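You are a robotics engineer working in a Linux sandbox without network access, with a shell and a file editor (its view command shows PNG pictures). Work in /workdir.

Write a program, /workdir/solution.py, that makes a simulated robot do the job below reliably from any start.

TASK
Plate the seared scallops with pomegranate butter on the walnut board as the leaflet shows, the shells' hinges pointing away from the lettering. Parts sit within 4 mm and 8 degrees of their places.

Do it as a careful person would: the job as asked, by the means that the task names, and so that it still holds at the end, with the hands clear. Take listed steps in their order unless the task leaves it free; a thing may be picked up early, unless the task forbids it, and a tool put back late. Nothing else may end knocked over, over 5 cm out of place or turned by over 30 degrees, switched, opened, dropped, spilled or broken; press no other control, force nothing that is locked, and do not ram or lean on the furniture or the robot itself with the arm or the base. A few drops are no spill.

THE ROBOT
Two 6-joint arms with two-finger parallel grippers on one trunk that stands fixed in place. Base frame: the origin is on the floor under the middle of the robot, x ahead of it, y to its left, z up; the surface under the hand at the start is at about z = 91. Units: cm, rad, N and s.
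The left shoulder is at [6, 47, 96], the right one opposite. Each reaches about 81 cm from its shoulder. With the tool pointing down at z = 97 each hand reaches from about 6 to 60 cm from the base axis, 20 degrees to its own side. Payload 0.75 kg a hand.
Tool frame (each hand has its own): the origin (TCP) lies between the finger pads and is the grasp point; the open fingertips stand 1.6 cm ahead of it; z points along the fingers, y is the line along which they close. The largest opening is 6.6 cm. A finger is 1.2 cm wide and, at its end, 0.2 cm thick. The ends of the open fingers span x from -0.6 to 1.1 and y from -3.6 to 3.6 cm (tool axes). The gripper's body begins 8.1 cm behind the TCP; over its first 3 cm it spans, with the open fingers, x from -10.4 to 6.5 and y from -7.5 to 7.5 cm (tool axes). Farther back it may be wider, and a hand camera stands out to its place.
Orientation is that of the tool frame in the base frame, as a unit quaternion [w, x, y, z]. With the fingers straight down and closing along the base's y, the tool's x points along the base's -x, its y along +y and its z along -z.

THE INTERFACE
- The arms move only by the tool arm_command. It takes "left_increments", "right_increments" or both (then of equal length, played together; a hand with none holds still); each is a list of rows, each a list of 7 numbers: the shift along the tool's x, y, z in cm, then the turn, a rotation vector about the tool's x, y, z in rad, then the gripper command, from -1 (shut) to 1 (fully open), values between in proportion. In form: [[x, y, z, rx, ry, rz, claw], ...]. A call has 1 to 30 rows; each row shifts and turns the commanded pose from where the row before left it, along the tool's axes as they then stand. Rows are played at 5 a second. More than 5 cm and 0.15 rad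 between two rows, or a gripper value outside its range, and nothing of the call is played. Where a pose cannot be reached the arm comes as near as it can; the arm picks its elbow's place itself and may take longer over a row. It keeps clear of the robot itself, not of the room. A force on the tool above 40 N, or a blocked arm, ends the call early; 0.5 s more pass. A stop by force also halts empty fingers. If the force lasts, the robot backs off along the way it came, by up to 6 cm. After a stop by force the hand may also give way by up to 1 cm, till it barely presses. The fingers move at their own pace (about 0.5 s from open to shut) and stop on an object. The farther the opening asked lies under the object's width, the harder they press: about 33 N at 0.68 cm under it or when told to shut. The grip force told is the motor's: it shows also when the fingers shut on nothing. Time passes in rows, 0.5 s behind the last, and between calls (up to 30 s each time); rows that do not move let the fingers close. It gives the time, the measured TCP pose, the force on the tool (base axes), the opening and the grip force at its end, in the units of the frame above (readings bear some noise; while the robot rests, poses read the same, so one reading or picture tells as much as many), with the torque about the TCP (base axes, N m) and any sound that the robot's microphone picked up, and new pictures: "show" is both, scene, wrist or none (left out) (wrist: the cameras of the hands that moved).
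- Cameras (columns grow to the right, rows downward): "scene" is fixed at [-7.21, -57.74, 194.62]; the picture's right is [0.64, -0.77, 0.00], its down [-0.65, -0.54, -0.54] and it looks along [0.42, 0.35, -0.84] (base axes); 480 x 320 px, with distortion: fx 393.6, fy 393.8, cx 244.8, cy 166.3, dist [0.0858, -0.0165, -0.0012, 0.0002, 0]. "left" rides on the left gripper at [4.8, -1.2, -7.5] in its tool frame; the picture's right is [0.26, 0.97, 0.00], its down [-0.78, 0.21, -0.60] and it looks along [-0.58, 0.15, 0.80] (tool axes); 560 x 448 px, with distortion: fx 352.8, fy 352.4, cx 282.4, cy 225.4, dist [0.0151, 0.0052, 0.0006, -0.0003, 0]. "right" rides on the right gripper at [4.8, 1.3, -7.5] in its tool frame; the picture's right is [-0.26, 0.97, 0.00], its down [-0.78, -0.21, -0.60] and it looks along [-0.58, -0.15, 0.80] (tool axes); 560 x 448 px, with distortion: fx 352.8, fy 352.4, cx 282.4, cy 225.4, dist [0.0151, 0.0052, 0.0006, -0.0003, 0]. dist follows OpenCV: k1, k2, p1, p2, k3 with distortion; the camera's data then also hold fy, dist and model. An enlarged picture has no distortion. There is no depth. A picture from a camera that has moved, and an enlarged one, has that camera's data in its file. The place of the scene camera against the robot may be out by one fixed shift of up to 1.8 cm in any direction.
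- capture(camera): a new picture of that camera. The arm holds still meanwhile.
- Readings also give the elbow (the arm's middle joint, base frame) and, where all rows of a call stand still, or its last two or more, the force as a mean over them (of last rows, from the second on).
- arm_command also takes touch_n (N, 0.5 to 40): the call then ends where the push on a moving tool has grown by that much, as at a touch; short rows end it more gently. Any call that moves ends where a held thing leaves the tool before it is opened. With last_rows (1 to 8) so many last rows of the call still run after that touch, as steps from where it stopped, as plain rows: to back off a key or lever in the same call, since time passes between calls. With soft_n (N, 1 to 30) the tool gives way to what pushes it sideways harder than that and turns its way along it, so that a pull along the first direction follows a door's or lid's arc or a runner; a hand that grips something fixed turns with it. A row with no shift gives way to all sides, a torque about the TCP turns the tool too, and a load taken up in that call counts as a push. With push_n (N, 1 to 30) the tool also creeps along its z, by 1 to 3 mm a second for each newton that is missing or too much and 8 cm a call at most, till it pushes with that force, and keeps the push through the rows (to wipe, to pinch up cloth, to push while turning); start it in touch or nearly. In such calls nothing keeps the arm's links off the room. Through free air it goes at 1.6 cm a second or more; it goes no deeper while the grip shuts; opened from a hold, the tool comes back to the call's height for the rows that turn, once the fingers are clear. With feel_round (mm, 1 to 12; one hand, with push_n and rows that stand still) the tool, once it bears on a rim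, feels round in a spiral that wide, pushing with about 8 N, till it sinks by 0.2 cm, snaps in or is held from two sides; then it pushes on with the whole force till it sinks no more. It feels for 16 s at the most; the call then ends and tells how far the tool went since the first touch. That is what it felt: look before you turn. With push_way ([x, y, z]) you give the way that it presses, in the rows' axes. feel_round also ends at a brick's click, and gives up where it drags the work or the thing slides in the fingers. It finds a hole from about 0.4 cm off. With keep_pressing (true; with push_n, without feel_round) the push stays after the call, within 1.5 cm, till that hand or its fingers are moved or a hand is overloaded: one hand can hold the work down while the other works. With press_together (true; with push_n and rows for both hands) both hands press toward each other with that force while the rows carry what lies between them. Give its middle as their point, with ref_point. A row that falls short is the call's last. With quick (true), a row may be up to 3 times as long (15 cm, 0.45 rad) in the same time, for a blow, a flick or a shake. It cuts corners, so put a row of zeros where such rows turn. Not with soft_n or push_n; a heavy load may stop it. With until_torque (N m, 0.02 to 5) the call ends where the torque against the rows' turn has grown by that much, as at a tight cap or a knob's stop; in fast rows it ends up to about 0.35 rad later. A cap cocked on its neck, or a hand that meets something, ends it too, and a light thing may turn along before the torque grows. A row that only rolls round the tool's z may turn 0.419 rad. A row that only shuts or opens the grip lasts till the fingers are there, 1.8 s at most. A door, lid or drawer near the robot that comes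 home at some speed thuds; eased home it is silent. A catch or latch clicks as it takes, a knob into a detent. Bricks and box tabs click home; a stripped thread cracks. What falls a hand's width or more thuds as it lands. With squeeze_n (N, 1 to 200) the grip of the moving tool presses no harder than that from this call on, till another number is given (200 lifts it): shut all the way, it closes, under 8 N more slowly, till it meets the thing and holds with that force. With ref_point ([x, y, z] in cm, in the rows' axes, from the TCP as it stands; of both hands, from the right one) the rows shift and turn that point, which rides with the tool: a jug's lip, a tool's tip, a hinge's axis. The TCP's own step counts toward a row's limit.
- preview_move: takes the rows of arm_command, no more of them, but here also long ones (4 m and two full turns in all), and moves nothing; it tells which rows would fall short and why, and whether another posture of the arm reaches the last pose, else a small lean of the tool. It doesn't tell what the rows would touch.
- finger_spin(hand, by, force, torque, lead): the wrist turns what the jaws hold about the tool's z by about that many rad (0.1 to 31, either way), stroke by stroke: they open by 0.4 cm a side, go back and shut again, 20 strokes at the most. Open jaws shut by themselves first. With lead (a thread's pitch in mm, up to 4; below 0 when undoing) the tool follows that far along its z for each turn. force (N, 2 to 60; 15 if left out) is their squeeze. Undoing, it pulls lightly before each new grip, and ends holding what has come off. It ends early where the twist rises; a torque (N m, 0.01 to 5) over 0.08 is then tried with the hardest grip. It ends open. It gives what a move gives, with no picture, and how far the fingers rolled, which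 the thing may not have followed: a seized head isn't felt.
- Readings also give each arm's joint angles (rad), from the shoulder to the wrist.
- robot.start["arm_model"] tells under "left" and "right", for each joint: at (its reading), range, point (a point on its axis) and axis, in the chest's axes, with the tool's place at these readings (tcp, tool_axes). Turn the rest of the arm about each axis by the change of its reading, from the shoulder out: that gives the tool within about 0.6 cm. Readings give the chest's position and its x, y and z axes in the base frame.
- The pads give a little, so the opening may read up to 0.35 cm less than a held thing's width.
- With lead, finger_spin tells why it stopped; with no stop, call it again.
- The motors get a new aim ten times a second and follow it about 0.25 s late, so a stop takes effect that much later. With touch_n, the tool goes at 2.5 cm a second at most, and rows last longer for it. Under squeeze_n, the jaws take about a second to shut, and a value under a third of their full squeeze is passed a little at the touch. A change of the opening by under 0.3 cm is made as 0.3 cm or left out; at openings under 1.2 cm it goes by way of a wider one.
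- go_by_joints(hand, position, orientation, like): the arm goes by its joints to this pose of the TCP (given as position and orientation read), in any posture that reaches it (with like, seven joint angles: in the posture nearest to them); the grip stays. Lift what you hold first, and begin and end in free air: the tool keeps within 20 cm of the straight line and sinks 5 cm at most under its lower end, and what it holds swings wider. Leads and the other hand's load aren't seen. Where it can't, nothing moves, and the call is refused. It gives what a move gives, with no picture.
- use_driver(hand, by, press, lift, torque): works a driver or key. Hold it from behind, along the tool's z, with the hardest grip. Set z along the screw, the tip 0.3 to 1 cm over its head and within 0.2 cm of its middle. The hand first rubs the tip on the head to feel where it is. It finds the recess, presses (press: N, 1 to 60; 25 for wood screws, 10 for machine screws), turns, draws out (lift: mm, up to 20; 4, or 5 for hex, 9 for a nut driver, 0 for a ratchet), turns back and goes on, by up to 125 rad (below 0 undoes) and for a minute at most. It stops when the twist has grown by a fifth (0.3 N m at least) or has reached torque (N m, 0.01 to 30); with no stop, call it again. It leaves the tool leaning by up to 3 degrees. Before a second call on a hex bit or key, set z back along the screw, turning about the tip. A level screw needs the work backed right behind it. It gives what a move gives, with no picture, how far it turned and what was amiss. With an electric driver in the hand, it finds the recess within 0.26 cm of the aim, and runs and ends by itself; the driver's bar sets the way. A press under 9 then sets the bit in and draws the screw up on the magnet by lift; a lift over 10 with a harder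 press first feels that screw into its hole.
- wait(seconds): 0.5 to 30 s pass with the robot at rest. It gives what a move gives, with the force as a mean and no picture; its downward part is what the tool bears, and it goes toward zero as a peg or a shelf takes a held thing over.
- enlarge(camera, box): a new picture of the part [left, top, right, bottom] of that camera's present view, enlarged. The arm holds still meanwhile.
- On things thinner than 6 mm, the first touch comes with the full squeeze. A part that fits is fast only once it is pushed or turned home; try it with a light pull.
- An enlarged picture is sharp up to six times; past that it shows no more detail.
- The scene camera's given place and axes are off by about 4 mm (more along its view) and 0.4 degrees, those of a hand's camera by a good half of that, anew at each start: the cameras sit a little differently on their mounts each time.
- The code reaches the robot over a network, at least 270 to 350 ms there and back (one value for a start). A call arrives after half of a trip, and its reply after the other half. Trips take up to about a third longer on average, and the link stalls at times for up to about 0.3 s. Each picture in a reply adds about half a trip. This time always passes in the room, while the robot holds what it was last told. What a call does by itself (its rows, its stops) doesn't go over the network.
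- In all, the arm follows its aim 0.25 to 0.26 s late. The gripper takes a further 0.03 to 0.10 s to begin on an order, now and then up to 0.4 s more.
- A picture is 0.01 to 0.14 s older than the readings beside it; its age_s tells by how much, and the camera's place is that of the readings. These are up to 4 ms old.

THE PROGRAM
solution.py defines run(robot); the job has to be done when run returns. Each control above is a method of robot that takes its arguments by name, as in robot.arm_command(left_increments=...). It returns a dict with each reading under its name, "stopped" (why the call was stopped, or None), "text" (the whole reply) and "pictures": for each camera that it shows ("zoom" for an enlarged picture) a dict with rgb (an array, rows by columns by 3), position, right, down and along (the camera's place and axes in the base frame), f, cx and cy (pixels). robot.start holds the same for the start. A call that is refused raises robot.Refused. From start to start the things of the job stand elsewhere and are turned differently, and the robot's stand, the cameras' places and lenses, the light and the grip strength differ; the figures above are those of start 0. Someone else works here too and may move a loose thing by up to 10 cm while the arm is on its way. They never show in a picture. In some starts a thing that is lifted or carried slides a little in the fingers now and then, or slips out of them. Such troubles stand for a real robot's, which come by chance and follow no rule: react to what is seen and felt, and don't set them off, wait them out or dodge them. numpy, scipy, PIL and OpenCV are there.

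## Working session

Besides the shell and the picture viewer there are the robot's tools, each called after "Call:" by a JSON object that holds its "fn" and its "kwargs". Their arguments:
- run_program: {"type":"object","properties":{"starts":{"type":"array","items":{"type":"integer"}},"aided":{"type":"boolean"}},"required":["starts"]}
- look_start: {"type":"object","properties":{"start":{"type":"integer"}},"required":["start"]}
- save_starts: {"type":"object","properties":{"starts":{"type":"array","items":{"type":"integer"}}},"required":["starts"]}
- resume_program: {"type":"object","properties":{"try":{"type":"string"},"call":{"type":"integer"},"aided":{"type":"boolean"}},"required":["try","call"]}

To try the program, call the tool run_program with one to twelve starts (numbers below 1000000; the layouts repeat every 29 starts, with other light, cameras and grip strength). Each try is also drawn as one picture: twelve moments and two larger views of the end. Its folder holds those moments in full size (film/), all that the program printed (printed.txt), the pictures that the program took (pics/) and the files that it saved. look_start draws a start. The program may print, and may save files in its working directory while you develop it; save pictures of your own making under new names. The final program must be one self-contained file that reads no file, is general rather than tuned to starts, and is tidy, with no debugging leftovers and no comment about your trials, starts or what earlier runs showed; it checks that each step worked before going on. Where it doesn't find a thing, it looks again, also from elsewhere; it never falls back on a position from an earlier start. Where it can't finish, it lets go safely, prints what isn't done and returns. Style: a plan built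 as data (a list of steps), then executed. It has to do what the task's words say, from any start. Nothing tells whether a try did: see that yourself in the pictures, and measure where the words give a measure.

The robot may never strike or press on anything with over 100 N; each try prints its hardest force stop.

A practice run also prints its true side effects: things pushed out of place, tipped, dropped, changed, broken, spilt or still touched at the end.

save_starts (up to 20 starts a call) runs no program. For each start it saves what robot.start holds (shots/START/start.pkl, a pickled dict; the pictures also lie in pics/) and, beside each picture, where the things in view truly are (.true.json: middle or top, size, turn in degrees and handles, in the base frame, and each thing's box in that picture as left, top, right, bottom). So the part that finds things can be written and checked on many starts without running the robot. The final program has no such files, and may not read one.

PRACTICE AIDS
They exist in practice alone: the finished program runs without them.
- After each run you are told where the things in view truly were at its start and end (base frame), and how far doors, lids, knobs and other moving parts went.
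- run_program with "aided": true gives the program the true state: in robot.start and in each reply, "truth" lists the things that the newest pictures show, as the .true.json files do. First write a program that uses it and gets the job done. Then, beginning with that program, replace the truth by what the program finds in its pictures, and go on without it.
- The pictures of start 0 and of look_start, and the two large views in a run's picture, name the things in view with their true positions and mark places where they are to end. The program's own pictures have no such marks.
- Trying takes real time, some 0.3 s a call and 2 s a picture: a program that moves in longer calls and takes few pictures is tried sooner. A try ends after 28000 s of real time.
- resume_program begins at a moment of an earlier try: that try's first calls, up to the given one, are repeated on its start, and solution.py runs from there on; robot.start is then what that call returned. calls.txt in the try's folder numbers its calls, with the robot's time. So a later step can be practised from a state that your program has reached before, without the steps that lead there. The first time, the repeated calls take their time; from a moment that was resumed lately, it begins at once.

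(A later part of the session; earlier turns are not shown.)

```bash
cd /workdir && ls -la . src dev && cat mk.sh && cat src/10_geometry.py src/20_views.py
```

```text
.:
total 132
drwxr-xr-x 10 agent agent  4096 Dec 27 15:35 .
drwxr-xr-x 22 root  root   4096 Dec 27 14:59 ..
drwxr-xr-x  2 agent agent  4096 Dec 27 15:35 __pycache__
-rw-r--r--  1 agent agent  2385 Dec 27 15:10 ba2.py
drwxr-xr-x  2 agent agent  4096 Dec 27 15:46 dev
-rw-r--r--  1 agent agent  3012 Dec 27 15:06 devlib.py
-rw-r--r--  1 agent agent  1146 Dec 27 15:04 e1.py
-rw-r--r--  1 agent agent   680 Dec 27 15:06 e2.py
-rw-r--r--  1 agent agent  3356 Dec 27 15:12 e3.py
-rw-r--r--  1 agent agent  2346 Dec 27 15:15 e4.py
-rw-r--r--  1 agent agent  2432 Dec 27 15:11 errm.py
-rw-r--r--  1 agent agent   755 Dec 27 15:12 fric.py
-rw-r--r--  1 agent agent  1410 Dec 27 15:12 fric2.py
-rw-r--r--  1 agent agent   734 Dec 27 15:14 fric3.py
-rw-r--r--  1 agent agent   882 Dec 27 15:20 fric4.py
-rw-r--r--  1 agent agent   756 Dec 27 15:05 grid.py
-rwxr-xr-x  1 agent agent   171 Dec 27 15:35 mk.sh
-rw-r--r--  1 agent agent   717 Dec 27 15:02 mont.py
drwxr-xr-x  2 agent agent  4096 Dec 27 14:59 pics
drwxr-xr-x 16 agent agent  4096 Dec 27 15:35 runs
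-rw-r--r--  1 agent agent  5348 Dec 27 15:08 sfm.py
drwxr-xr-x 31 agent agent  4096 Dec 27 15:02 shots
-rw-r--r--  1 agent agent 23862 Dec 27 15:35 solution.py
drwxr-xr-x  2 agent agent  4096 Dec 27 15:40 src
drwxr-xr-x  3 agent agent  4096 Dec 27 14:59 start0
-rw-r--r--  1 agent agent   918 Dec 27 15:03 truth.py
drwxr-xr-x  2 agent agent  4096 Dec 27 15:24 view

dev:
total 52
drwxr-xr-x  2 agent agent 4096 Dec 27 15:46 .
drwxr-xr-x 10 agent agent 4096 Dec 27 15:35 ..
-rw-r--r--  1 agent agent 1529 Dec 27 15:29 cal.py
-rw-r--r--  1 agent agent 3274 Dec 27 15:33 col.py
-rw-r--r--  1 agent agent 2271 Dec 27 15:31 data.py
-rw-r--r--  1 agent agent 1563 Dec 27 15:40 det.py
-rw-r--r--  1 agent agent 2318 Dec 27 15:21 e5.py
-rw-r--r--  1 agent agent  859 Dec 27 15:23 e6.py
-rw-r--r--  1 agent agent 1141 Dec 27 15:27 fing.py
-rw-r--r--  1 agent agent 2654 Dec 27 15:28 fing2.py
-rw-r--r--  1 agent agent 2573 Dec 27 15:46 fit.py
-rw-r--r--  1 agent agent 1380 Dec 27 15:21 logger.py
-rw-r--r--  1 agent agent 1037 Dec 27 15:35 t1.py

src:
total 60
drwxr-xr-x  2 agent agent  4096 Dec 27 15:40 .
drwxr-xr-x 10 agent agent  4096 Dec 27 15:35 ..
-rw-r--r--  1 agent agent  5753 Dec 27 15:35 10_geometry.py
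-rw-r--r--  1 agent agent  6387 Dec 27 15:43 20_views.py
-rw-r--r--  1 agent agent  6185 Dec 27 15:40 30_calibrate.py
-rw-r--r--  1 agent agent  7054 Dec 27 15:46 35_things.py
-rw-r--r--  1 agent agent 10145 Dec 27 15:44 40_finding.py
-rw-r--r--  1 agent agent  4540 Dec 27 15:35 50_arm.py
#!/bin/sh
# mk.sh [extra dev files]: build solution.py for a development run
cd /workdir; cat src/*.py "$@" dev/logger.py > solution.py; python3 -m py_compile solution.py
"""Plate three scallops in shells, with butter, jelly and lemon, on the walnut board.

The arms calibrate themselves on the pattern of the counter, survey it with the hand cameras, and
then work through PLAN. Each part is found anew before it is taken, measured in the fingers before
it is set down, and measured again where it lies. Lengths are in cm.
"""
import itertools
from dataclasses import dataclass, field

import cv2
import numpy as np
from scipy.ndimage import gaussian_filter1d
from scipy.spatial.distance import cdist
from scipy.spatial.transform import Rotation

TABLE = 91.0
HANDS = ("left", "right")
OPEN = 6.6
UP = np.array([0.0, 0.0, 1.0])


class Trouble(Exception):
    """A step did not work out."""


# ---------------------------------------------------------------- poses

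def rot_x(a):
    c, s = np.cos(a), np.sin(a)
    return np.array([[1.0, 0, 0], [0, c, -s], [0, s, c]])


def rot_y(a):
    c, s = np.cos(a), np.sin(a)
    return np.array([[c, 0, s], [0, 1.0, 0], [-s, 0, c]])


def rot_z(a):
    c, s = np.cos(a), np.sin(a)
    return np.array([[c, -s, 0], [s, c, 0], [0, 0, 1.0]])


def rot(vector):
    return cv2.Rodrigues(np.asarray(vector, float))[0]


def rotvec(matrix):
    return Rotation.from_matrix(matrix).as_rotvec()


def wrap(a):
    return (a + np.pi) % (2 * np.pi) - np.pi


def pose(position=(0, 0, 0), rotation=None):
    T = np.eye(4)
    T[:3, 3] = position
    if rotation is not None:
        T[:3, :3] = rotation
    return T


def inv(T):
    return pose(-T[:3, :3].T @ T[:3, 3], T[:3, :3].T)


def apply(T, points):
    return np.asarray(points, float) @ T[:3, :3].T + T[:3, 3]


def shifted(T, shift):
    return pose(T[:3, 3] + shift, T[:3, :3])


def flat(x, y, z, yaw=0.0):
    return pose((x, y, z), rot_z(yaw))


def yaw_of(T):
    return np.arctan2(T[1, 0] - T[0, 1], T[0, 0] + T[1, 1])


def tilt_of(T):
    return np.arccos(np.clip(T[2, 2], -1, 1))


def apart(A, B):
    """Distance between two poses, seen from above."""
    return np.linalg.norm(A[:2, 3] - B[:2, 3])


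def pointing(heading, tilt=0.0, lean=0.0):
    """Tool axes with the fingers down and the camera facing the heading (all in degrees).

    The tilt swings the fingers toward the heading, the lean swings them to the left of it.
    """
    heading, tilt, lean = np.radians([heading, tilt, lean])
    return rot_z(heading) @ rot_x(lean) @ rot_y(-tilt) @ np.diag([-1.0, 1.0, -1.0])


def ring(radius, z, count=48):
    a = np.arange(count) * 2 * np.pi / count
    return np.stack([radius * np.cos(a), radius * np.sin(a), np.full(count, float(z))], 1)


# ---------------------------------------------------------------- kinematics

SHOULDER = {"left": np.array([6.0, 47.0, 96.0]), "right": np.array([6.0, -47.0, 96.0])}
UPPER_ARM, FOREARM, HAND = np.hypot(30.0, 6.0), 30.0, 20.0
ELBOW_BEND = np.arctan2(6.0, 30.0)
REACH = 59.3


def joints_for(hand, T):
    """Joint angles of the ideal arm for a tool pose; beyond its reach the arm is taken as straight."""
    wrist = T[:3, 3] - HAND * T[:3, 2] - SHOULDER[hand]
    span = np.clip(np.linalg.norm(wrist), 5.0, UPPER_ARM + FOREARM - 1e-6)
    rise = np.arccos((UPPER_ARM ** 2 + span ** 2 - FOREARM ** 2) / (2 * UPPER_ARM * span))
    bend = np.arccos((span ** 2 - UPPER_ARM ** 2 - FOREARM ** 2) / (2 * UPPER_ARM * FOREARM))
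    waist = np.arctan2(wrist[1], wrist[0])
    shoulder = np.arctan2(np.hypot(wrist[0], wrist[1]), wrist[2]) - rise - ELBOW_BEND
    elbow = bend + ELBOW_BEND
    M = (rot_z(waist) @ rot_y(shoulder + elbow)).T @ T[:3, :3]
    return np.array([waist, shoulder, elbow, np.arctan2(M[1, 2], M[0, 2]),
                     np.arccos(np.clip(M[2, 2], -1, 1)), np.arctan2(M[2, 1], -M[2, 0])])


def links(hand, q):
    """Elbow, wrist and tool pose of the ideal arm."""
    waist = rot_z(q[0])
    forearm = waist @ rot_y(q[1] + q[2])
    elbow = SHOULDER[hand] + UPPER_ARM * (waist @ rot_y(q[1] + ELBOW_BEND))[:, 2]
    wrist = elbow + FOREARM * forearm[:, 2]
    R = forearm @ rot_z(q[3]) @ rot_y(q[4]) @ rot_z(q[5])
    return elbow, wrist, pose(wrist + HAND * R[:, 2], R)


def reachable(hand, T, reach=REACH):
    if not 25.0 < np.linalg.norm(T[:3, 3] - HAND * T[:3, 2] - SHOULDER[hand]) < reach:
        return False
    q = joints_for(hand, T)
    return abs(q[0]) < 1.9 and abs(q[3]) < 1.2 and 0.45 < q[4] < 2.12 and abs(q[5]) < 2.95


def weight_on(q):
    """How hard the arm's weight pulls at each joint, in arbitrary units."""
    forearm = np.sin(q[1] + q[2])
    hand = forearm * np.cos(q[4]) + np.cos(q[1] + q[2]) * np.sin(q[4]) * np.cos(q[3])
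    return np.array([0, np.sin(q[1] + ELBOW_BEND) + 0.6 * forearm + 0.15 * hand, forearm + 0.25 * hand,
                     -forearm * np.sin(q[3]) * np.sin(q[4]), hand, 0])


class Calibration:
    """How an arm truly stands when its motors read certain angles."""

    # joint zeros, sag under the arm's weight, place and tilt of the foot, place and turn of the tool
    SPREAD = np.r_[np.radians([2, 2, 2, 3, 3, 3]), np.radians([0.3] * 4), 0.3, 0.3, 0.5,
                   np.radians([0.5, 0.5]), [0.06] * 3, np.radians([0.25] * 3)]

    def __init__(self, hand, values=None):
        self.hand = hand
        self.values = v = np.zeros(len(self.SPREAD)) if values is None else values
        self.foot = pose(SHOULDER[hand] + v[10:13], rot([v[13], v[14], 0])) @ pose(-SHOULDER[hand])
        self.play = pose(v[15:18], rot(v[18:21]))

    def error(self, q):
        return self.values[:6] + np.r_[0, self.values[6:10], 0] * weight_on(q)

    def tool(self, q):
        return self.foot @ links(self.hand, q + self.error(q))[2] @ self.play

    def joints(self, T):
        q = joints_for(self.hand, inv(self.foot) @ T @ inv(self.play))
        return q - self.error(q - self.error(q))


# ---------------------------------------------------------------- pictures

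# Corners of a finger in tool axes, with y counted outward from its pad.
BLADE = np.array([[0.84, 0, 1.6], [0.84, 0.28, 1.6], [-0.12, 0, 1.6], [-0.12, 0.28, 1.6],
                  [1.83, 2.09, -3.0], [-2.27, 0.59, -4.5], [2.05, 0.55, -4.0], [2.05, 2.5, -4.0],
                  [-2.27, 2.5, -4.5]])
KNUCKLE = np.array([[x, y, z] for y in (0.4, 2.6)
                    for x, z in ((2.0, -3.8), (2.7, -4.5), (2.85, -5.1), (2.4, -6.4), (-3.2, -7.0), (-2.3, -4.6))])


def both_fingers(corners, width):
    return [(corners + [0, width / 2, 0]) * [1, side, 1] for side in (-1, 1)]


def camera_pose(picture):
    u, _, vt = np.linalg.svd(np.array([picture["right"], picture["down"], picture["along"]], float).T)
    return pose(picture["position"], u @ vt)


def tool_pose(reply, hand):
    w, x, y, z = reply[hand + "_orientation"]
    return pose(reply[hand + "_position"], Rotation.from_quat([x, y, z, w]).as_matrix())


def sample(image, uv):
    uv = np.asarray(uv, np.float32)
    return cv2.remap(image, uv[..., 0], uv[..., 1], cv2.INTER_LINEAR, borderMode=cv2.BORDER_REPLICATE)


class Eye:
    """The camera of a hand: where the readings put it on the tool, and where it truly sits."""

    def __init__(self, hand, reply):
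        self.hand = hand
        self.mount = inv(tool_pose(reply, hand)) @ camera_pose(reply["pictures"][hand])
        self.seat = self.mount
        self.calibration = Calibration(hand)
        self.counter = np.array([150.0, 120.0, 90.0])


class View:
    """A picture of a hand's camera, freed of distortion."""

    def __init__(self, eye, reply):
        picture = reply["pictures"][eye.hand]
        self.eye, self.hand, self.width = eye, eye.hand, reply[eye.hand + "_width"]
        self.K = np.array([[picture["f"], 0, picture["cx"]],
                           [0, picture.get("fy", picture["f"]), picture["cy"]], [0, 0, 1.0]])
        self.size = picture["rgb"].shape[1::-1]
        maps = cv2.initUndistortRectifyMap(self.K, np.array(picture.get("dist", np.zeros(5)), float), None,
                                           self.K, self.size, cv2.CV_32FC1)
        self.rgb = cv2.remap(picture["rgb"], *maps, cv2.INTER_CUBIC, borderMode=cv2.BORDER_REPLICATE)
        self.framed = (maps[0] > 2) & (maps[0] < self.size[0] - 3) & (maps[1] > 2) & (maps[1] < self.size[1] - 3)
        self.camera_read, self.tool_read = camera_pose(picture), tool_pose(reply, eye.hand)
        self.settle()

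    def settle(self):
        """Work out from where the picture was taken, and which of its pixels the fingers leave free."""
        self.q = joints_for(self.hand, self.camera_read @ inv(self.eye.mount))
        self.tool = self.eye.calibration.tool(self.q)
        self.camera = self.tool @ self.eye.seat
        fingers = both_fingers(BLADE, self.width) + both_fingers(KNUCKLE, self.width)
        self.free = self.framed & ~self.covered([apply(self.tool, part) for part in fingers], 4)

    def pixels(self, seen):
        """Pixels of points given in the camera's axes."""
        return (seen / np.maximum(seen[..., 2:], 0.3)) @ self.K[:2].T

    def project(self, points):
        return self.pixels(apply(inv(self.camera), points))

    def rays(self, uv):
        """Directions of pixels in the camera's axes."""
        uv = np.asarray(uv, float)
        return np.concatenate([uv, np.ones_like(uv[..., :1])], -1) @ np.linalg.inv(self.K).T

    def hit(self, uv, z):
        return on_level(self.camera, self.rays(uv), z)

    def covered(self, pieces, margin=0):
        """Pixels that convex pieces cover."""
        mask = np.zeros(self.size[::-1], np.uint8)
        for piece in pieces:
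            seen = apply(inv(self.camera), piece)
            front, back = seen[seen[:, 2] > 1], seen[seen[:, 2] <= 1]
            if not len(front):
                continue
            cuts = front[:, None] + (back - front[:, None]) * (front[:, None, 2:] - 1) / (front[:, None, 2:] - back[:, 2:])
            hull = cv2.convexHull(self.pixels(np.r_[front, cuts.reshape(-1, 3)]).round().astype(np.int32))
            cv2.fillConvexPoly(mask, hull, 1)
            if margin:
                cv2.polylines(mask, [hull], True, 1, 2 * margin)
        return mask > 0

    def tints(self):
        """Redness, blueness and brightness of each pixel against the counter, as logarithms."""
        r, g, b = np.moveaxis(np.log((cv2.GaussianBlur(self.rgb.astype(np.float32), (0, 0), 0.8) + 4)
                                     / (self.eye.counter + 4).astype(np.float32)), -1, 0)
        return r - g, b - g, (r + g + b) / 3

    def from_above(self, image, corner, step, shape):
        """An image of this view laid on a level grid whose rows run along x."""
        E = inv(self.camera)
        H = self.K @ np.stack([E[:3, 1] * step, E[:3, 0] * step, apply(E, corner)], 1)
        return cv2.warpPerspective(image, H, shape[::-1], flags=cv2.INTER_LINEAR | cv2.WARP_INVERSE_MAP)

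    def shows(self, uv, mask=None):
        u, v = np.moveaxis(np.round(uv).astype(int), -1, 0)
        inside = (u >= 0) & (v >= 0) & (u < self.size[0]) & (v < self.size[1])
        return inside & (self.free if mask is None else mask)[np.where(inside, v, 0), np.where(inside, u, 0)]


def on_level(camera, rays, z):
    d = rays @ camera[:3, :3].T
    return camera[:3, 3] + d * (z - camera[2, 3]) / np.minimum(d[..., 2:], -1e-3)


def level_grid(x, y, z, step):
    """Points of a level rectangle as a picture whose rows run along x."""
    return np.stack(np.broadcast_arrays(np.arange(*x, step)[:, None], np.arange(*y, step)[None, :], z), -1)


def gauss_newton(residuals, values, spread, widths, centre=None):
    """Robust least squares with a prior of the given spread; outliers lose weight beyond each width in turn."""
    values, spread = np.array(values, float), np.asarray(spread, float)
    centre = np.zeros_like(values) if centre is None else centre
    for width in widths:
        r = residuals(values)
        J = np.stack([(residuals(values + 1e-4 * step) - r) * 1e4 for step in np.diag(spread)], 1)
        weight = 1 / (1 + (r / width) ** 2)
        H = J.T @ (J * weight[:, None]) + np.eye(len(values))
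        values = values - spread * np.linalg.solve(H, J.T @ (weight * r) + (values - centre) / spread)
    return values, np.linalg.inv(H) * np.outer(spread, spread)
```

```bash
cd /workdir && cat src/30_calibrate.py src/35_things.py
```

```text
# ---------------------------------------------------------------- calibration

def seat_camera(eye, views):
    """Find how the camera sits against the open fingers, which stand out dark in the mean of many pictures."""
    mounts = np.array([inv(view.tool_read) @ view.camera_read for view in views])
    eye.mount = pose(mounts[:, :3, 3].mean(0), Rotation.from_matrix(mounts[:, :3, :3]).mean().as_matrix())
    mean = np.mean([np.minimum(view.rgb.max(2), 170) for view in views], 0).astype(np.float32)
    view, shift = views[0], np.zeros(3)
    fingers = both_fingers(BLADE, np.median([view.width for view in views]))
    edges = [(f[a] + (f[b] - f[a]) * np.linspace(*span)[:, None], f.mean(0)) for f in fingers
             for a, b, span in ((1, 4, (0.03, 0.5, 14)), (0, 2, (0.25, 0.75, 6)), (2, 5, (0.05, 0.65, 14)))]

    def project(points, shift):
        return view.pixels(apply(inv(shifted(eye.mount, shift)), points))

    for reach in (30, 20, 10, 5, 3):
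        points, found, normals = [], [], []
        for line, middle in edges:
            uv = project(line, shift)
            normal = (uv[-1] - uv[0])[::-1] * [1, -1] / np.linalg.norm(uv[-1] - uv[0])
            normal *= np.sign(normal @ (uv[0] - project(middle, shift)))
            steps = np.arange(-reach, reach + 0.1, 0.25)
            rise = gaussian_filter1d(sample(mean, uv[:, None] + steps[:, None] * normal), 4, order=1)
            good = (rise.max(1) > 1.5) & view.shows(uv, view.framed)
            points += list(line[good])
            found += list((uv + steps[rise.argmax(1), None] * normal)[good])
            normals += [normal] * int(good.sum())
        if len(points) < 30:
            raise Trouble(f"the {eye.hand} fingers do not show in the pictures")
        shift, _ = gauss_newton(lambda s: ((project(points, s) - found) * normals).sum(1), shift,
                                [0.3] * 3, [reach, reach / 2, reach / 4])
    eye.seat = shifted(eye.mount, shift)


def counter_features(view, step=0.06):
    """Spots of the counter's pattern, looked for in the picture as it would be from straight above."""
    x, y, z = view.camera[:3, 3]
    span = 1.7 * (z - TABLE)
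    grid = level_grid((x - span, x + span), (y - span, y + span), TABLE, step)
    uv = view.project(grid)
    mask = view.shows(uv) & (np.hypot(grid[..., 0] - x, grid[..., 1] - y) < span)
    left, top, width, height = cv2.boundingRect(mask.astype(np.uint8))
    if min(width, height) < 40:
        return np.zeros((0, 3)), None
    box = np.s_[top:top + height, left:left + width]
    grey = sample(cv2.cvtColor(view.rgb, cv2.COLOR_RGB2GRAY), uv[box])
    spots, codes = cv2.SIFT_create(2500, contrastThreshold=0.015).detectAndCompute(
        grey, cv2.erode(mask[box].astype(np.uint8), np.ones((9, 9))))
    places = grid[top, left] + step * np.array([[s.pt[1], s.pt[0], 0] for s in spots]).reshape(-1, 3)
    return view.rays(view.project(places)), codes


def shared_spots(a, b, slack):
    """Rays of two views that point at the same spots of one level surface."""
    (rays_a, codes_a), (rays_b, codes_b) = a.features, b.features
    if min(len(rays_a), len(rays_b)) < 15:
        return None
    at_a, at_b = (on_level(v.camera, rays, TABLE)[:, :2] for v, rays in ((a, rays_a), (b, rays_b)))
    near = cdist(at_a, at_b) < slack
    if near.any(1).sum() < 15:
        return None
    pairs = np.array([(m[0].queryIdx, m[0].trainIdx)
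                      for m in cv2.BFMatcher().knnMatch(codes_a, codes_b, 2, mask=near.astype(np.uint8))
                      if len(m) == 2 and m[0].distance < 0.7 * m[1].distance])
    if len(pairs) < 14:
        return None
    H, agree = cv2.findHomography(at_a[pairs[:, 0]], at_b[pairs[:, 1]], cv2.RANSAC, 0.08)
    if H is None or agree.sum() < 14:
        return None
    pairs = pairs[agree.ravel() > 0]
    pairs = pairs[np.linspace(0, len(pairs) - 1, min(len(pairs), 40)).astype(int)]
    return rays_a[pairs[:, 0]], rays_b[pairs[:, 1]]


class Calibrator:
    """Fits the errors of both arms so that all their pictures agree on the pattern of the counter."""

    def __init__(self, eyes):
        self.eyes, self.views, self.matches = eyes, [], []

    def add(self, view, slack):
        view.features = counter_features(view)
        for i, other in enumerate(self.views):
            shared = shared_spots(other, view, slack)
            if shared:
                self.matches += [(i, len(self.views), *a, *b) for a, b in zip(*shared)]
        self.views.append(view)

    def solve(self, widths):
        """Returns the share of the matched spots that agree."""
        if len(self.matches) < 200:
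            raise Trouble("the counter shows too little pattern to calibrate the arms")
        matches = np.array(self.matches)
        index, rays = matches[:, :2].astype(int), matches[:, 2:].reshape(-1, 2, 3)

        def gaps(values):
            arms = {hand: Calibration(hand, v) for hand, v in zip(HANDS, values.reshape(2, -1))}
            cameras = np.array([arms[v.hand].tool(v.q) @ v.eye.seat for v in self.views])[index]
            d = np.einsum("nkij,nkj->nki", cameras[..., :3, :3], rays)
            height = cameras[..., 2:3, 3] - TABLE
            at = cameras[..., :2, 3] - d[..., :2] * height / d[..., 2:]
            return ((at[:, 0] - at[:, 1]) / (0.006 * height.mean(1))).ravel()

        values, self.doubt = gauss_newton(gaps, np.concatenate([self.eyes[h].calibration.values for h in HANDS]),
                                 np.tile(Calibration.SPREAD, 2), widths)
        for hand, v in zip(HANDS, values.reshape(2, -1)):
            self.eyes[hand].calibration = Calibration(hand, v)
        for view in self.views:
            view.settle()
        self.res = gaps(values)
        agree = np.abs(gaps(values)).reshape(-1, 2).max(1) < 1
        for eye in self.eyes.values():
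            colours = [sample(cv2.blur(view.rgb, (15, 15)), view.pixels(rays[(index == i) & agree[:, None]])[None])[0]
                       for i, view in enumerate(self.views) if view.eye is eye and (index[agree] == i).any()]
            if colours:
                eye.counter = np.median(np.concatenate(colours), 0)
        return agree.mean()


# ---------------------------------------------------------------- what the things look like

def above(x, level, softness):
    return np.clip((x - level) / softness + 0.5, 0, 1)


def white(view):
    red, blue, light = view.tints()
    return above(-red, 0.08, 0.08) * above(blue, 0.08, 0.1) * above(light, 0.15, 0.3)


def pink(view):
    red, blue, light = view.tints()
    return above(red + 0.65 * blue, 0.11, 0.1) * above(blue, 0.285, 0.07)


def butter(view):
    return pink(view) * above(view.tints()[2], -0.35, 0.3)


def jelly(view):
    red, blue, light = view.tints()
    return above(red + 0.65 * blue, 0.22, 0.1) * above(blue, 0.18, 0.1) * above(-light, 0.1, 0.3)


def seared(view):
    red, blue, light = view.tints()
    return above(red + 0.35 * blue, 0.24, 0.12) * above(-blue, -0.24, 0.08)


def yellow(view):
    red, blue, light = view.tints()
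    return above(-red - 0.65 * blue, 0.12, 0.1)


def lemony(view):
    return np.maximum(yellow(view), 0.7 * above(view.rgb[..., 1].astype(np.float32), 245, 15))


def wood(view):
    red, blue, light = view.tints()
    return above(red + 0.65 * blue, 0.06, 0.06) * above(-red - 0.65 * blue, -0.22, 0.06) * above(-blue, -0.26, 0.06)


def grey(view):
    red, blue, light = view.tints()
    return above(-red, 0.1, 0.08) * above(blue, 0.16, 0.1)


def slaty(view):
    return grey(view) * above(-view.tints()[2], -0.15, 0.2)


def steely(view):
    return np.maximum(grey(view), seared(view))


def paper(view):
    red, blue, light = view.tints()
    return above(-red, 0.06, 0.06) * above(light, -0.7, 0.2)


def granite(view):
    """Tan and speckled."""
    red, blue, light = view.tints()
    speckle = cv2.blur(np.abs(cv2.GaussianBlur(light, (0, 0), 0.8) - cv2.GaussianBlur(light, (0, 0), 2.5)), (7, 7))
    return above(speckle, 0.012, 0.012) * above(-np.abs(red + 0.65 * blue), -0.08, 0.06) * above(light, -0.8, 0.3)


def blue_level(view):
    return np.sqrt(view.rgb[..., 2] / np.float32(255)) * 2.5


def green_level(view):
    return np.sqrt(view.rgb[..., 1] / np.float32(255)) * 2.5


def matt_darkness(view):
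    return -cv2.morphologyEx(blue_level(view), cv2.MORPH_OPEN, cv2.getStructuringElement(cv2.MORPH_ELLIPSE, (9, 9)))


def level(corners, z):
    corners = np.asarray(corners, float)
    return np.c_[corners, np.full(len(corners), float(z))]


def rectangle(length, width, z=0.0):
    return level([(a * length / 2, b * width / 2) for a, b in ((1, 1), (-1, 1), (-1, -1), (1, -1))], z)


def turned(*profile):
    """Points on a round body, from (radius, height) pairs."""
    return np.concatenate([ring(radius, z) for radius, z in profile])


def block(length, width, height):
    return np.concatenate([rectangle(length, width, 0), rectangle(length, width, height)])


@dataclass
class Edge:
    """The outline of convex points: a signal falls (way 1), rises (-1) or changes (0) across it going outward."""
    points: np.ndarray
    signal: callable
    way: int = 1
    skirt: float = 0.0     # a side this deep hangs from the outline and blurs it where it faces the camera
    lowest: float = -1.0   # the outline is lost in shadow below this height


@dataclass(eq=False)
class Kind:
    """A sort of thing. Its origin is the middle of its underside."""
    name: str
    solids: list           # convex sets of points
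    face: list             # polygons of the face that shows from above
    colour: callable       # how much each pixel looks like that face
    edges: list = ()
    turns: tuple = (0,)    # yaws in degrees that are tried in a search
    marks: list = ()       # further (weight, polygon) in which its colour counts for or against it
    foot: float = 0.0      # how far over the counter it usually stands

    def __post_init__(self):
        points = np.concatenate(self.solids)
        self.height, self.radius = points[:, 2].max(), np.linalg.norm(points[:, :2], axis=1).max()
        self.round = len(self.turns) == 1


SHELL_RIM = np.array([(3.65 * np.cos(a), 3.65 * np.sin(a)) for a in np.radians(np.arange(-90, 16, 7.5))]
                     + [(3.18, 1.48), (2.54, 2.07), (1.5, 2.95)])
SHELL_RIM = np.concatenate([SHELL_RIM, SHELL_RIM[:0:-1] * [-1, 1]])
HINGE = np.array([(1.49, 2.95), (1.86, 4.22), (-1.86, 4.22), (-1.49, 2.95)])
RECESSES = {"shell 1": (-14.36, 0.55, 1.8), "shell 2": (-5.61, 0.55, 1.8), "shell 3": (3.14, 0.55, 1.8),
            "jelly cup": (10.67, 2.14, 2.15), "lemon half": (15.65, -2.23, 1.75)}
LETTERING = rectangle(23.5, 0.6, 2.0) + [-5.6, -4.5, 0]
ALONG = tuple(side + turn for side in (-90, 90) for turn in np.arange(-15, 15.1, 1.5))

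SHELL = Kind("shell", [np.r_[level(SHELL_RIM, 2.4), level(SHELL_RIM, 2.05), ring(1.6, 0)],
                       np.r_[level(HINGE, 2.4), level(HINGE, 2.05)]],
             [level(SHELL_RIM, 2.35), level(HINGE, 2.35)], white,
             [Edge(level(SHELL_RIM, 2.33), blue_level, skirt=0.4), Edge(level(HINGE, 2.4), blue_level, skirt=0.35)],
             turns=tuple(range(0, 360, 10)))
SCALLOP = Kind("scallop", [turned((1.6, 0), (1.88, 0.5), (1.93, 1.3), (1.85, 2.1), (1.65, 2.45), (1.2, 2.6))],
               [ring(1.75, 2.4)], seared, foot=0.4)
SCALLOP.edges = [Edge(SCALLOP.solids[0], matt_darkness, lowest=0.9)]
PAT = Kind("butter pat", [turned((1.16, 0), (1.16, 1.1), (1.08, 1.2))], [ring(1.15, 1.1)], butter, foot=0.3)
PAT.edges = [Edge(PAT.solids[0], pink)]
CUP = Kind("jelly cup", [turned((2.0, 0), (2.2, 3.7))], [ring(1.6, 3.1)], jelly,
           [Edge(ring(2.2, 3.7), green_level, skirt=0.05), Edge(ring(1.93, 3.7), green_level, way=-1)])
LEMON = Kind("lemon half", [turned((0.9, 0), (1.6, 0.7), (2.15, 1.7), (2.35, 2.7), (2.33, 3.0))],
             [ring(2.3, 2.95)], lemony, [Edge(ring(2.33, 3.0), green_level, skirt=0.05)])
BOARD = Kind("board", [block(38, 11.5, 2)], [rectangle(38, 11.5, 2)], wood,
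             [Edge(rectangle(38, 11.5, 2), green_level, way=0, skirt=0.1)]
             + [Edge(ring(r, 2) + [u, v, 0], green_level, way=-1) for u, v, r in RECESSES.values()],
             turns=ALONG, marks=[(-1.0, LETTERING), (1.0, LETTERING + [0, 1.2, 0])])
TRAY = Kind("tray", [block(23, 8, 0.9)], [rectangle(23, 8, 0.8)], steely, turns=ALONG[:len(ALONG) // 2])
SLATE = Kind("slate", [block(17, 6, 0.7)], [rectangle(17, 6, 0.7)], slaty, turns=ALONG[:len(ALONG) // 2])
# The leaflet's origin is its near left corner; its panel leans back from the near edge.
LEAFLET = Kind("leaflet", [np.array([(x, y, z) for y in (0, -42) for x, z in ((0, 0), (15.3, 26.5), (19.3, 0))])],
               [level([(0, 0), (19.3, 0), (19.3, -20), (0, -20)], 0.1)], paper, turns=tuple(range(-12, 13, 2)),
               marks=[(1.0, level([(3, -3), (17, -3), (17, -15), (3, -15)], 0))]
               + [(0.6 * d, level([(0, 0), (0, -10), (d, -10), (d, -d), (17, -d), (17, 0)], 0)) for d in (1, -1)])


@dataclass(eq=False)
class Thing:
    kind: Kind
    pose: np.ndarray
    role: str = None       # the place in the plan that it fills

    def solids(self, T=None):
        return [apply(self.pose if T is None else T, solid) for solid in self.kind.solids]
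```

```bash
cd /workdir && cat src/40_finding.py src/50_arm.py
```

```text
# ---------------------------------------------------------------- finding and measuring

STANDING = np.array([1.0, 1.0, 0.02, 0.002, 0.002, 0.3])
LOOSE = np.array([1.0, 1.0, 0.5, 0.3, 0.3, 0.3])


@dataclass
class Fit:
    pose: np.ndarray
    share: float = 0.0     # how much of the outline in sight was found where the pose has it
    count: int = 0         # how many points of it were in sight
    doubt: np.ndarray = field(default_factory=lambda: np.full(6, np.inf))

    @property
    def good(self):
        return self.share > 0.55 and self.count >= 15 and self.doubt[:2].max() < 0.15


def outline_points(view, edge, T):
    """Points of an edge that make its outline in a view, and the outline's normals there."""
    seen = apply(inv(view.camera) @ T, edge.points)
    if seen[:, 2].max() < 2:
        return np.zeros((0, 3)), np.zeros((0, 2))
    if np.ptp(edge.points[:, 2]) > 0:
        corners = edge.points[cv2.convexHull(view.pixels(seen).astype(np.float32), returnPoints=False).ravel()]
    else:
        corners = edge.points
    corners = np.r_[corners, corners[:1]]
    run = np.r_[0, np.cumsum(np.linalg.norm(np.diff(corners, axis=0), axis=1))]
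    at = np.arange(0.1, run[-1], 0.22 if run[-1] < 40 else 0.5)
    before, points, after = (np.stack([np.interp((at + d) % run[-1], run, c) for c in corners.T], 1) for d in (-0.05, 0, 0.05))
    uv = [view.project(apply(T, p)) for p in (before, points, after, points + 0.05 * (points - corners.mean(0)))]
    normals = (uv[2] - uv[0])[:, ::-1] * [1, -1]
    normals *= (np.sign((normals * (uv[3] - uv[1])).sum(1)) / (np.linalg.norm(normals, axis=1) + 1e-9))[:, None]
    keep = (points[:, 2] > edge.lowest) & (apply(inv(view.camera) @ T, points)[:, 2] > 2)
    return points[keep], normals[keep]


def trace(view, signal, clear, edge, siblings, T, reach):
    """Seek an edge across its outline within a reach; gives its points, where they were found, normals, weights."""
    points, normals = outline_points(view, edge, T)
    world = apply(T, points)
    uv = view.project(world)
    distance = np.linalg.norm(world - view.camera[:3, 3], axis=1)
    keep = view.shows(uv, clear) & view.shows(uv + 3 * normals, clear) & view.shows(uv - 3 * normals, clear)
    keep &= view.camera[2, 3] - world[:, 2] > 0.35 * distance
    if siblings:
        keep &= ~view.shows(uv + 3 * normals, view.covered([apply(T, other.points) for other in siblings]))
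    if not keep.any():
        return None
    points, normals, world, uv, distance = points[keep], normals[keep], world[keep], uv[keep], distance[keep]
    span = max(2.0, reach * view.K[0, 0] / np.median(distance))
    steps = np.arange(-span - 3, span + 3.1, 0.5)
    lines = uv[:, None] + steps[:, None] * normals[:, None]
    fall = -gaussian_filter1d(sample(signal, lines), 2.0 + span / 10, order=1) * (5 + span / 4)
    fall = (fall * edge.way if edge.way else np.abs(fall)) * view.shows(lines, clear)
    best = np.argmax(fall[:, 1:-1] * np.exp(-0.5 * (steps[1:-1] / span) ** 2), 1) + 1
    left, peak, right = (fall[np.arange(len(best)), best + k] for k in (-1, 0, 1))
    offset = steps[best] + 0.5 * np.clip(0.5 * (left - right) / np.minimum(left - 2 * peak + right, -1e-6), -1, 1)
    skirt = np.maximum(((view.project(world - edge.skirt * T[:3, 2]) - uv) * normals).sum(1), 0)
    noise = 0.6 + skirt + 0.015 * view.K[0, 0] / distance
    return points, uv + (offset - skirt / 2)[:, None] * normals, normals, np.clip(peak / 0.12 - 0.3, 0, 1) / noise


def measure(kind, guess, views, spread=STANDING, others=(), reaches=(0.6, 0.3, 0.15, 0.1), carried=None):
    """Fit a kind's outline to pictures, starting from a guess of its pose that may be off by the spread."""
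    middle = apply(guess, [0, 0, kind.height / 2])
    sights = []
    for view in views:
        if not view.shows(view.project(apply(guess, np.concatenate(kind.face)))).any():
            continue
        clear = view.free & ~view.covered([s for thing in others if hides(thing, view, middle, kind) for s in thing.solids()], 3)
        sights.append((view, {signal: signal(view) for signal in {edge.signal for edge in kind.edges}}, clear))

    def posed(values):
        return pose(middle + values[:3], rot(values[3:])) @ pose(-middle) @ guess

    values, fit = np.zeros(6), Fit(guess)
    for reach in reaches:
        traces = []
        for view, signals, clear in sights:
            found = [trace(view, signals[edge.signal], clear, edge,
                           [e for e in kind.edges if e is not edge] if kind is SHELL else [], posed(values), reach)
                     for edge in kind.edges]
            if any(found):
                traces.append((view, *map(np.concatenate, zip(*filter(None, found)))))
        if not traces:
            return Fit(guess)
        weights = np.concatenate([t[-1] for t in traces])

        def gaps(values):
            T = posed(values)
            return np.concatenate([((view.project(apply(T, points)) - found) * normals).sum(1)
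                                   for view, points, found, normals, _ in traces])

        width = max(1.0, 12 * reach)
        values, doubt = gauss_newton(lambda v: 0.5 * gaps(v) * weights, values, spread, [width / 2, width / 3, width / 4])
        close = (weights > 0.05) & (np.abs(gaps(values)) * weights.clip(0.4) < 1.3)
        fit = Fit(posed(values), close.mean(), len(close), np.sqrt(np.diag(doubt)))
        fit.traces, fit.close = traces, close
    return fit


def hides(thing, view, point, kind):
    """Whether a thing may stand between a camera and a thing of some kind at a point."""
    top = thing.pose[2, 3] + thing.kind.height
    if top < point[2] + kind.height / 4:
        return False
    if thing.kind is SHELL and np.linalg.norm(thing.pose[:2, 3] - point[:2]) < 2:
        return False
    if kind is BOARD or top > point[2] + kind.height / 2 + 0.5:
        return True
    return np.linalg.norm(thing.pose[:2, 3] - view.camera[:2, 3]) < np.linalg.norm(point[:2] - view.camera[:2, 3])


class Map:
    """A level grid over the counter."""

    def __init__(self, x=(15, 70), y=(-50, 80), step=0.2):
        self.step, self.grid = step, level_grid(x, y, TABLE, step)
        self.shape = self.grid.shape[:2]

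    def survey(self, views, colour, z, blockers=()):
        """The mean of a colour over the views at a height, and how well each cell is seen."""
        total, seen = np.zeros(self.shape, np.float32), np.zeros(self.shape, np.float32)
        corner = np.r_[self.grid[0, 0, :2], z]
        for view in views:
            drop = view.camera[2, 3] - z
            steep = drop ** 2 / (((self.grid[..., :2] - view.camera[:2, 3]) ** 2).sum(-1) + drop ** 2)
            clear = view.free & ~view.covered([solid for thing in blockers for solid in thing.solids()], 2)
            weight = view.from_above(clear.astype(np.float32), corner, self.step, self.shape) * np.clip(steep - 0.2, 0, 0.4)
            total += weight * view.from_above(cv2.blur(colour(view), (3, 3)), corner, self.step, self.shape)
            seen += weight
        return total / (seen + 1e-3), np.minimum(seen / 0.1, 1)

    def stencil(self, polygons, yaw):
        half = int(np.ceil((np.linalg.norm(np.concatenate(polygons)[:, :2], axis=1).max() + 2) / self.step))
        mask = np.zeros((2 * half + 1,) * 2, np.uint8)
        cells = [(polygon @ rot_z(yaw).T)[:, 1::-1] / self.step + half for polygon in polygons]
        return cv2.fillPoly(mask, [np.round(c * 16).astype(np.int32) for c in cells], 1, shift=4)

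    def spot(self, kind, views, z, allowed, blockers=(), count=8):
        """The likeliest poses, as (score, pose), of a kind that stands at a height."""
        look, seen = self.survey(views, kind.colour, z + kind.face[0][0, 2], blockers)
        best, yaws = np.full(self.shape, -1.0), np.zeros(self.shape)

        disc = cv2.getStructuringElement(cv2.MORPH_ELLIPSE, (2 * round(1.0 / self.step) + 1,) * 2)

        before_rail = seen * (self.grid[..., 0] < self.grid[allowed][:, 0].max() - 2)

        def mean(mask, unseen, seen=seen):
            mask = mask.astype(np.float32) / mask.sum()
            weighed, weight = (cv2.filter2D(m, -1, mask, borderType=cv2.BORDER_CONSTANT) for m in (look * seen, seen))
            return (weighed + 0.08 * unseen) / (weight + 0.08)

        for yaw in np.radians(kind.turns):
            inside = self.stencil(kind.face, yaw)
            score = (mean(inside, 0.0) + mean(inside - cv2.erode(inside, disc), 0.0)) / 2
            score -= mean(cv2.dilate(inside, disc) - inside, 0.3, before_rail if kind is BOARD else seen)
            for weight, polygon in kind.marks:
                score += weight * mean(self.stencil([polygon], yaw), 0.3)
            yaws[score > best] = yaw
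            best = np.maximum(best, score)
        best[~allowed] = -1
        found = []
        for _ in range(count):
            cell = np.unravel_index(best.argmax(), self.shape)
            if best[cell] < 0.1:
                break
            found.append((best[cell], flat(*self.grid[cell][:2], z, yaws[cell])))
            best[np.linalg.norm(self.grid - self.grid[cell], axis=-1) < min(kind.radius * 1.3, 5)] = -1
        return found

    def inside(self, thing, margin=0.0):
        mask = np.zeros(self.shape, np.uint8)
        for solid in thing.solids():
            hull = cv2.convexHull(np.round((solid[:, 1::-1] - self.grid[0, 0, 1::-1]) / self.step).astype(np.int32))
            cv2.fillConvexPoly(mask, hull, 1)
            if margin:
                cv2.polylines(mask, [hull], True, 1, 2 * round(margin / self.step))
        return mask > 0

    def counter_edges(self, views):
        """Where the counter begins, and where the rail stands on it."""
        look, seen = self.survey(views, granite, TABLE)
        rows = (look * seen).sum(1) / (seen.sum(1) + 20)
        fall = -gaussian_filter1d(rows, 2.0, order=1)
        depth = round(COUNTER_DEPTH / self.step)
        near = np.argmax(fall[depth:] - fall[:-depth])
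        far = near + depth - 5 + np.argmax(fall[near + depth - 5:near + depth + 6])
        return self.grid[near, 0, 0], self.grid[far, 0, 0]


COUNTER_DEPTH = 29.0


# ---------------------------------------------------------------- one arm

SAG = np.radians([0, -0.62, -0.9, -0.5, 0.3, 0])
FRICTION = np.radians([0.15, 0.7, 0.5, 0.15, 0.25, 0.25])
RUN_UP = np.radians([0.7, 1.0, 1.0, 0.8, 0.8, 0.8])
WAIST_ELBOW, SHOULDER_ONLY, WRIST = np.array([[1, 0, 1, 0, 0, 0], [0, 1, 0, 0, 0, 0], [0, 0, 0, 1, 1, 1]])


class Arm:
    """Drives one arm by its joints, which sag and stick."""

    def __init__(self, robot, hand):
        self.robot, self.hand, self.reply = robot, hand, robot.start
        self.eye = Eye(hand, robot.start)
        self.opening = OPEN
        self.rebase()

    @property
    def q(self):
        return joints_for(self.hand, tool_pose(self.reply, self.hand))

    @property
    def tool(self):
        return self.eye.calibration.tool(self.q)

    @property
    def width(self):
        return self.reply[self.hand + "_width"]

    def rebase(self):
        self.command = self.q + SAG * weight_on(self.q)

    def play(self, commands, **options):
        """Send joint commands, one for each row."""
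        for i in range(0, len(commands), 30):
            rows = []
            for command in commands[i:i + 30]:
                step = inv(links(self.hand, self.command)[2]) @ links(self.hand, command)[2]
                rows.append([*step[:3, 3], *rotvec(step[:3, :3]), 2 * self.opening / OPEN - 1])
                self.command = command
            self.reply = self.robot.arm_command(**{self.hand + "_increments": np.array(rows).tolist()}, **options)
            if self.reply["stopped"]:
                self.rebase()
                raise Trouble(f"the {self.hand} arm was stopped: {self.reply['stopped']}")

    def glide(self, *stops, speed=1.0, rows=1, rest=1):
        """Move the joint commands through the stops."""
        commands, last = [], self.command
        for stop in stops:
            A, B = links(self.hand, last)[2], links(self.hand, stop)[2]
            size = max(np.linalg.norm(B[:3, 3] - A[:3, 3]) / 2.5, np.abs(stop - last).max() / 0.06,
                       np.linalg.norm(rotvec(A[:3, :3].T @ B[:3, :3])) / 0.1)
            count = max(rows, int(np.ceil(size / speed)))
            commands += [last + (stop - last) * k / count for k in range(1, count + 1)]
            last = stop
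        self.play(commands + [last] * rest)

    def travel(self, *stops, speed=1.0):
        """Go roughly through joint readings."""
        self.glide(*[q + SAG * weight_on(q) for q in stops], speed=speed)

    def creep(self, q, joints, rows=4):
        """Advance joints that last moved upward by just what they lack."""
        self.glide(self.command + joints * np.maximum(q - self.q, 0), rows=rows)

    def line_up(self, T, point, rise):
        """Set all joints for pose T but the shoulder, which stays raised by an angle; returns the joints for T.

        Each joint takes a run-up from below, so that its friction is known when it makes its last step. The
        wrist comes last and makes up for what the others missed, so that the given point of the tool is right.
        """
        goal = self.eye.calibration.joints(T)
        hover = goal - SHOULDER_ONLY * rise
        lag = SAG * weight_on(hover)
        self.glide(hover + lag - 2 * RUN_UP - FRICTION, rows=3)
        self.glide(hover + lag - RUN_UP + FRICTION, rows=4)
        self.creep(hover, WAIST_ELBOW)
        self.log = [self.q - goal]
        goal = self.make_up(T, point, goal + WAIST_ELBOW * (self.q - goal))
        self.creep(goal, WRIST)
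        self.log.append(self.q - goal)
        self.glide(self.command - FRICTION * (1 - SHOULDER_ONLY) * 0.8, rest=0)
        self.log.append(self.q - goal)
        return goal

    def make_up(self, T, point, q):
        """Joints that put a point of the tool where pose T has it, with the waist and the elbow left as in q."""
        free = np.eye(6)[[1, 3, 4, 5]]

        def miss(change):
            tool = self.eye.calibration.tool(q + change @ free)
            return np.r_[50 * (apply(tool, point) - apply(T, point)), 60 * rotvec(tool[:3, :3] @ T[:3, :3].T)]

        return q + gauss_newton(miss, np.zeros(4), [0.1] * 4, [1e3] * 2)[0] @ free

    def sink(self, z, point):
        """Lower a point of the tool to a height by the shoulder alone."""
        for above in (1.0, 0.0):
            at = apply(self.tool, point)
            lever = np.linalg.norm(at[:2] - SHOULDER[self.hand][:2])
            if at[2] - z - above > 0.1:
                self.creep(self.q + (at[2] - z - above) / lever, SHOULDER_ONLY, rows=5)
```

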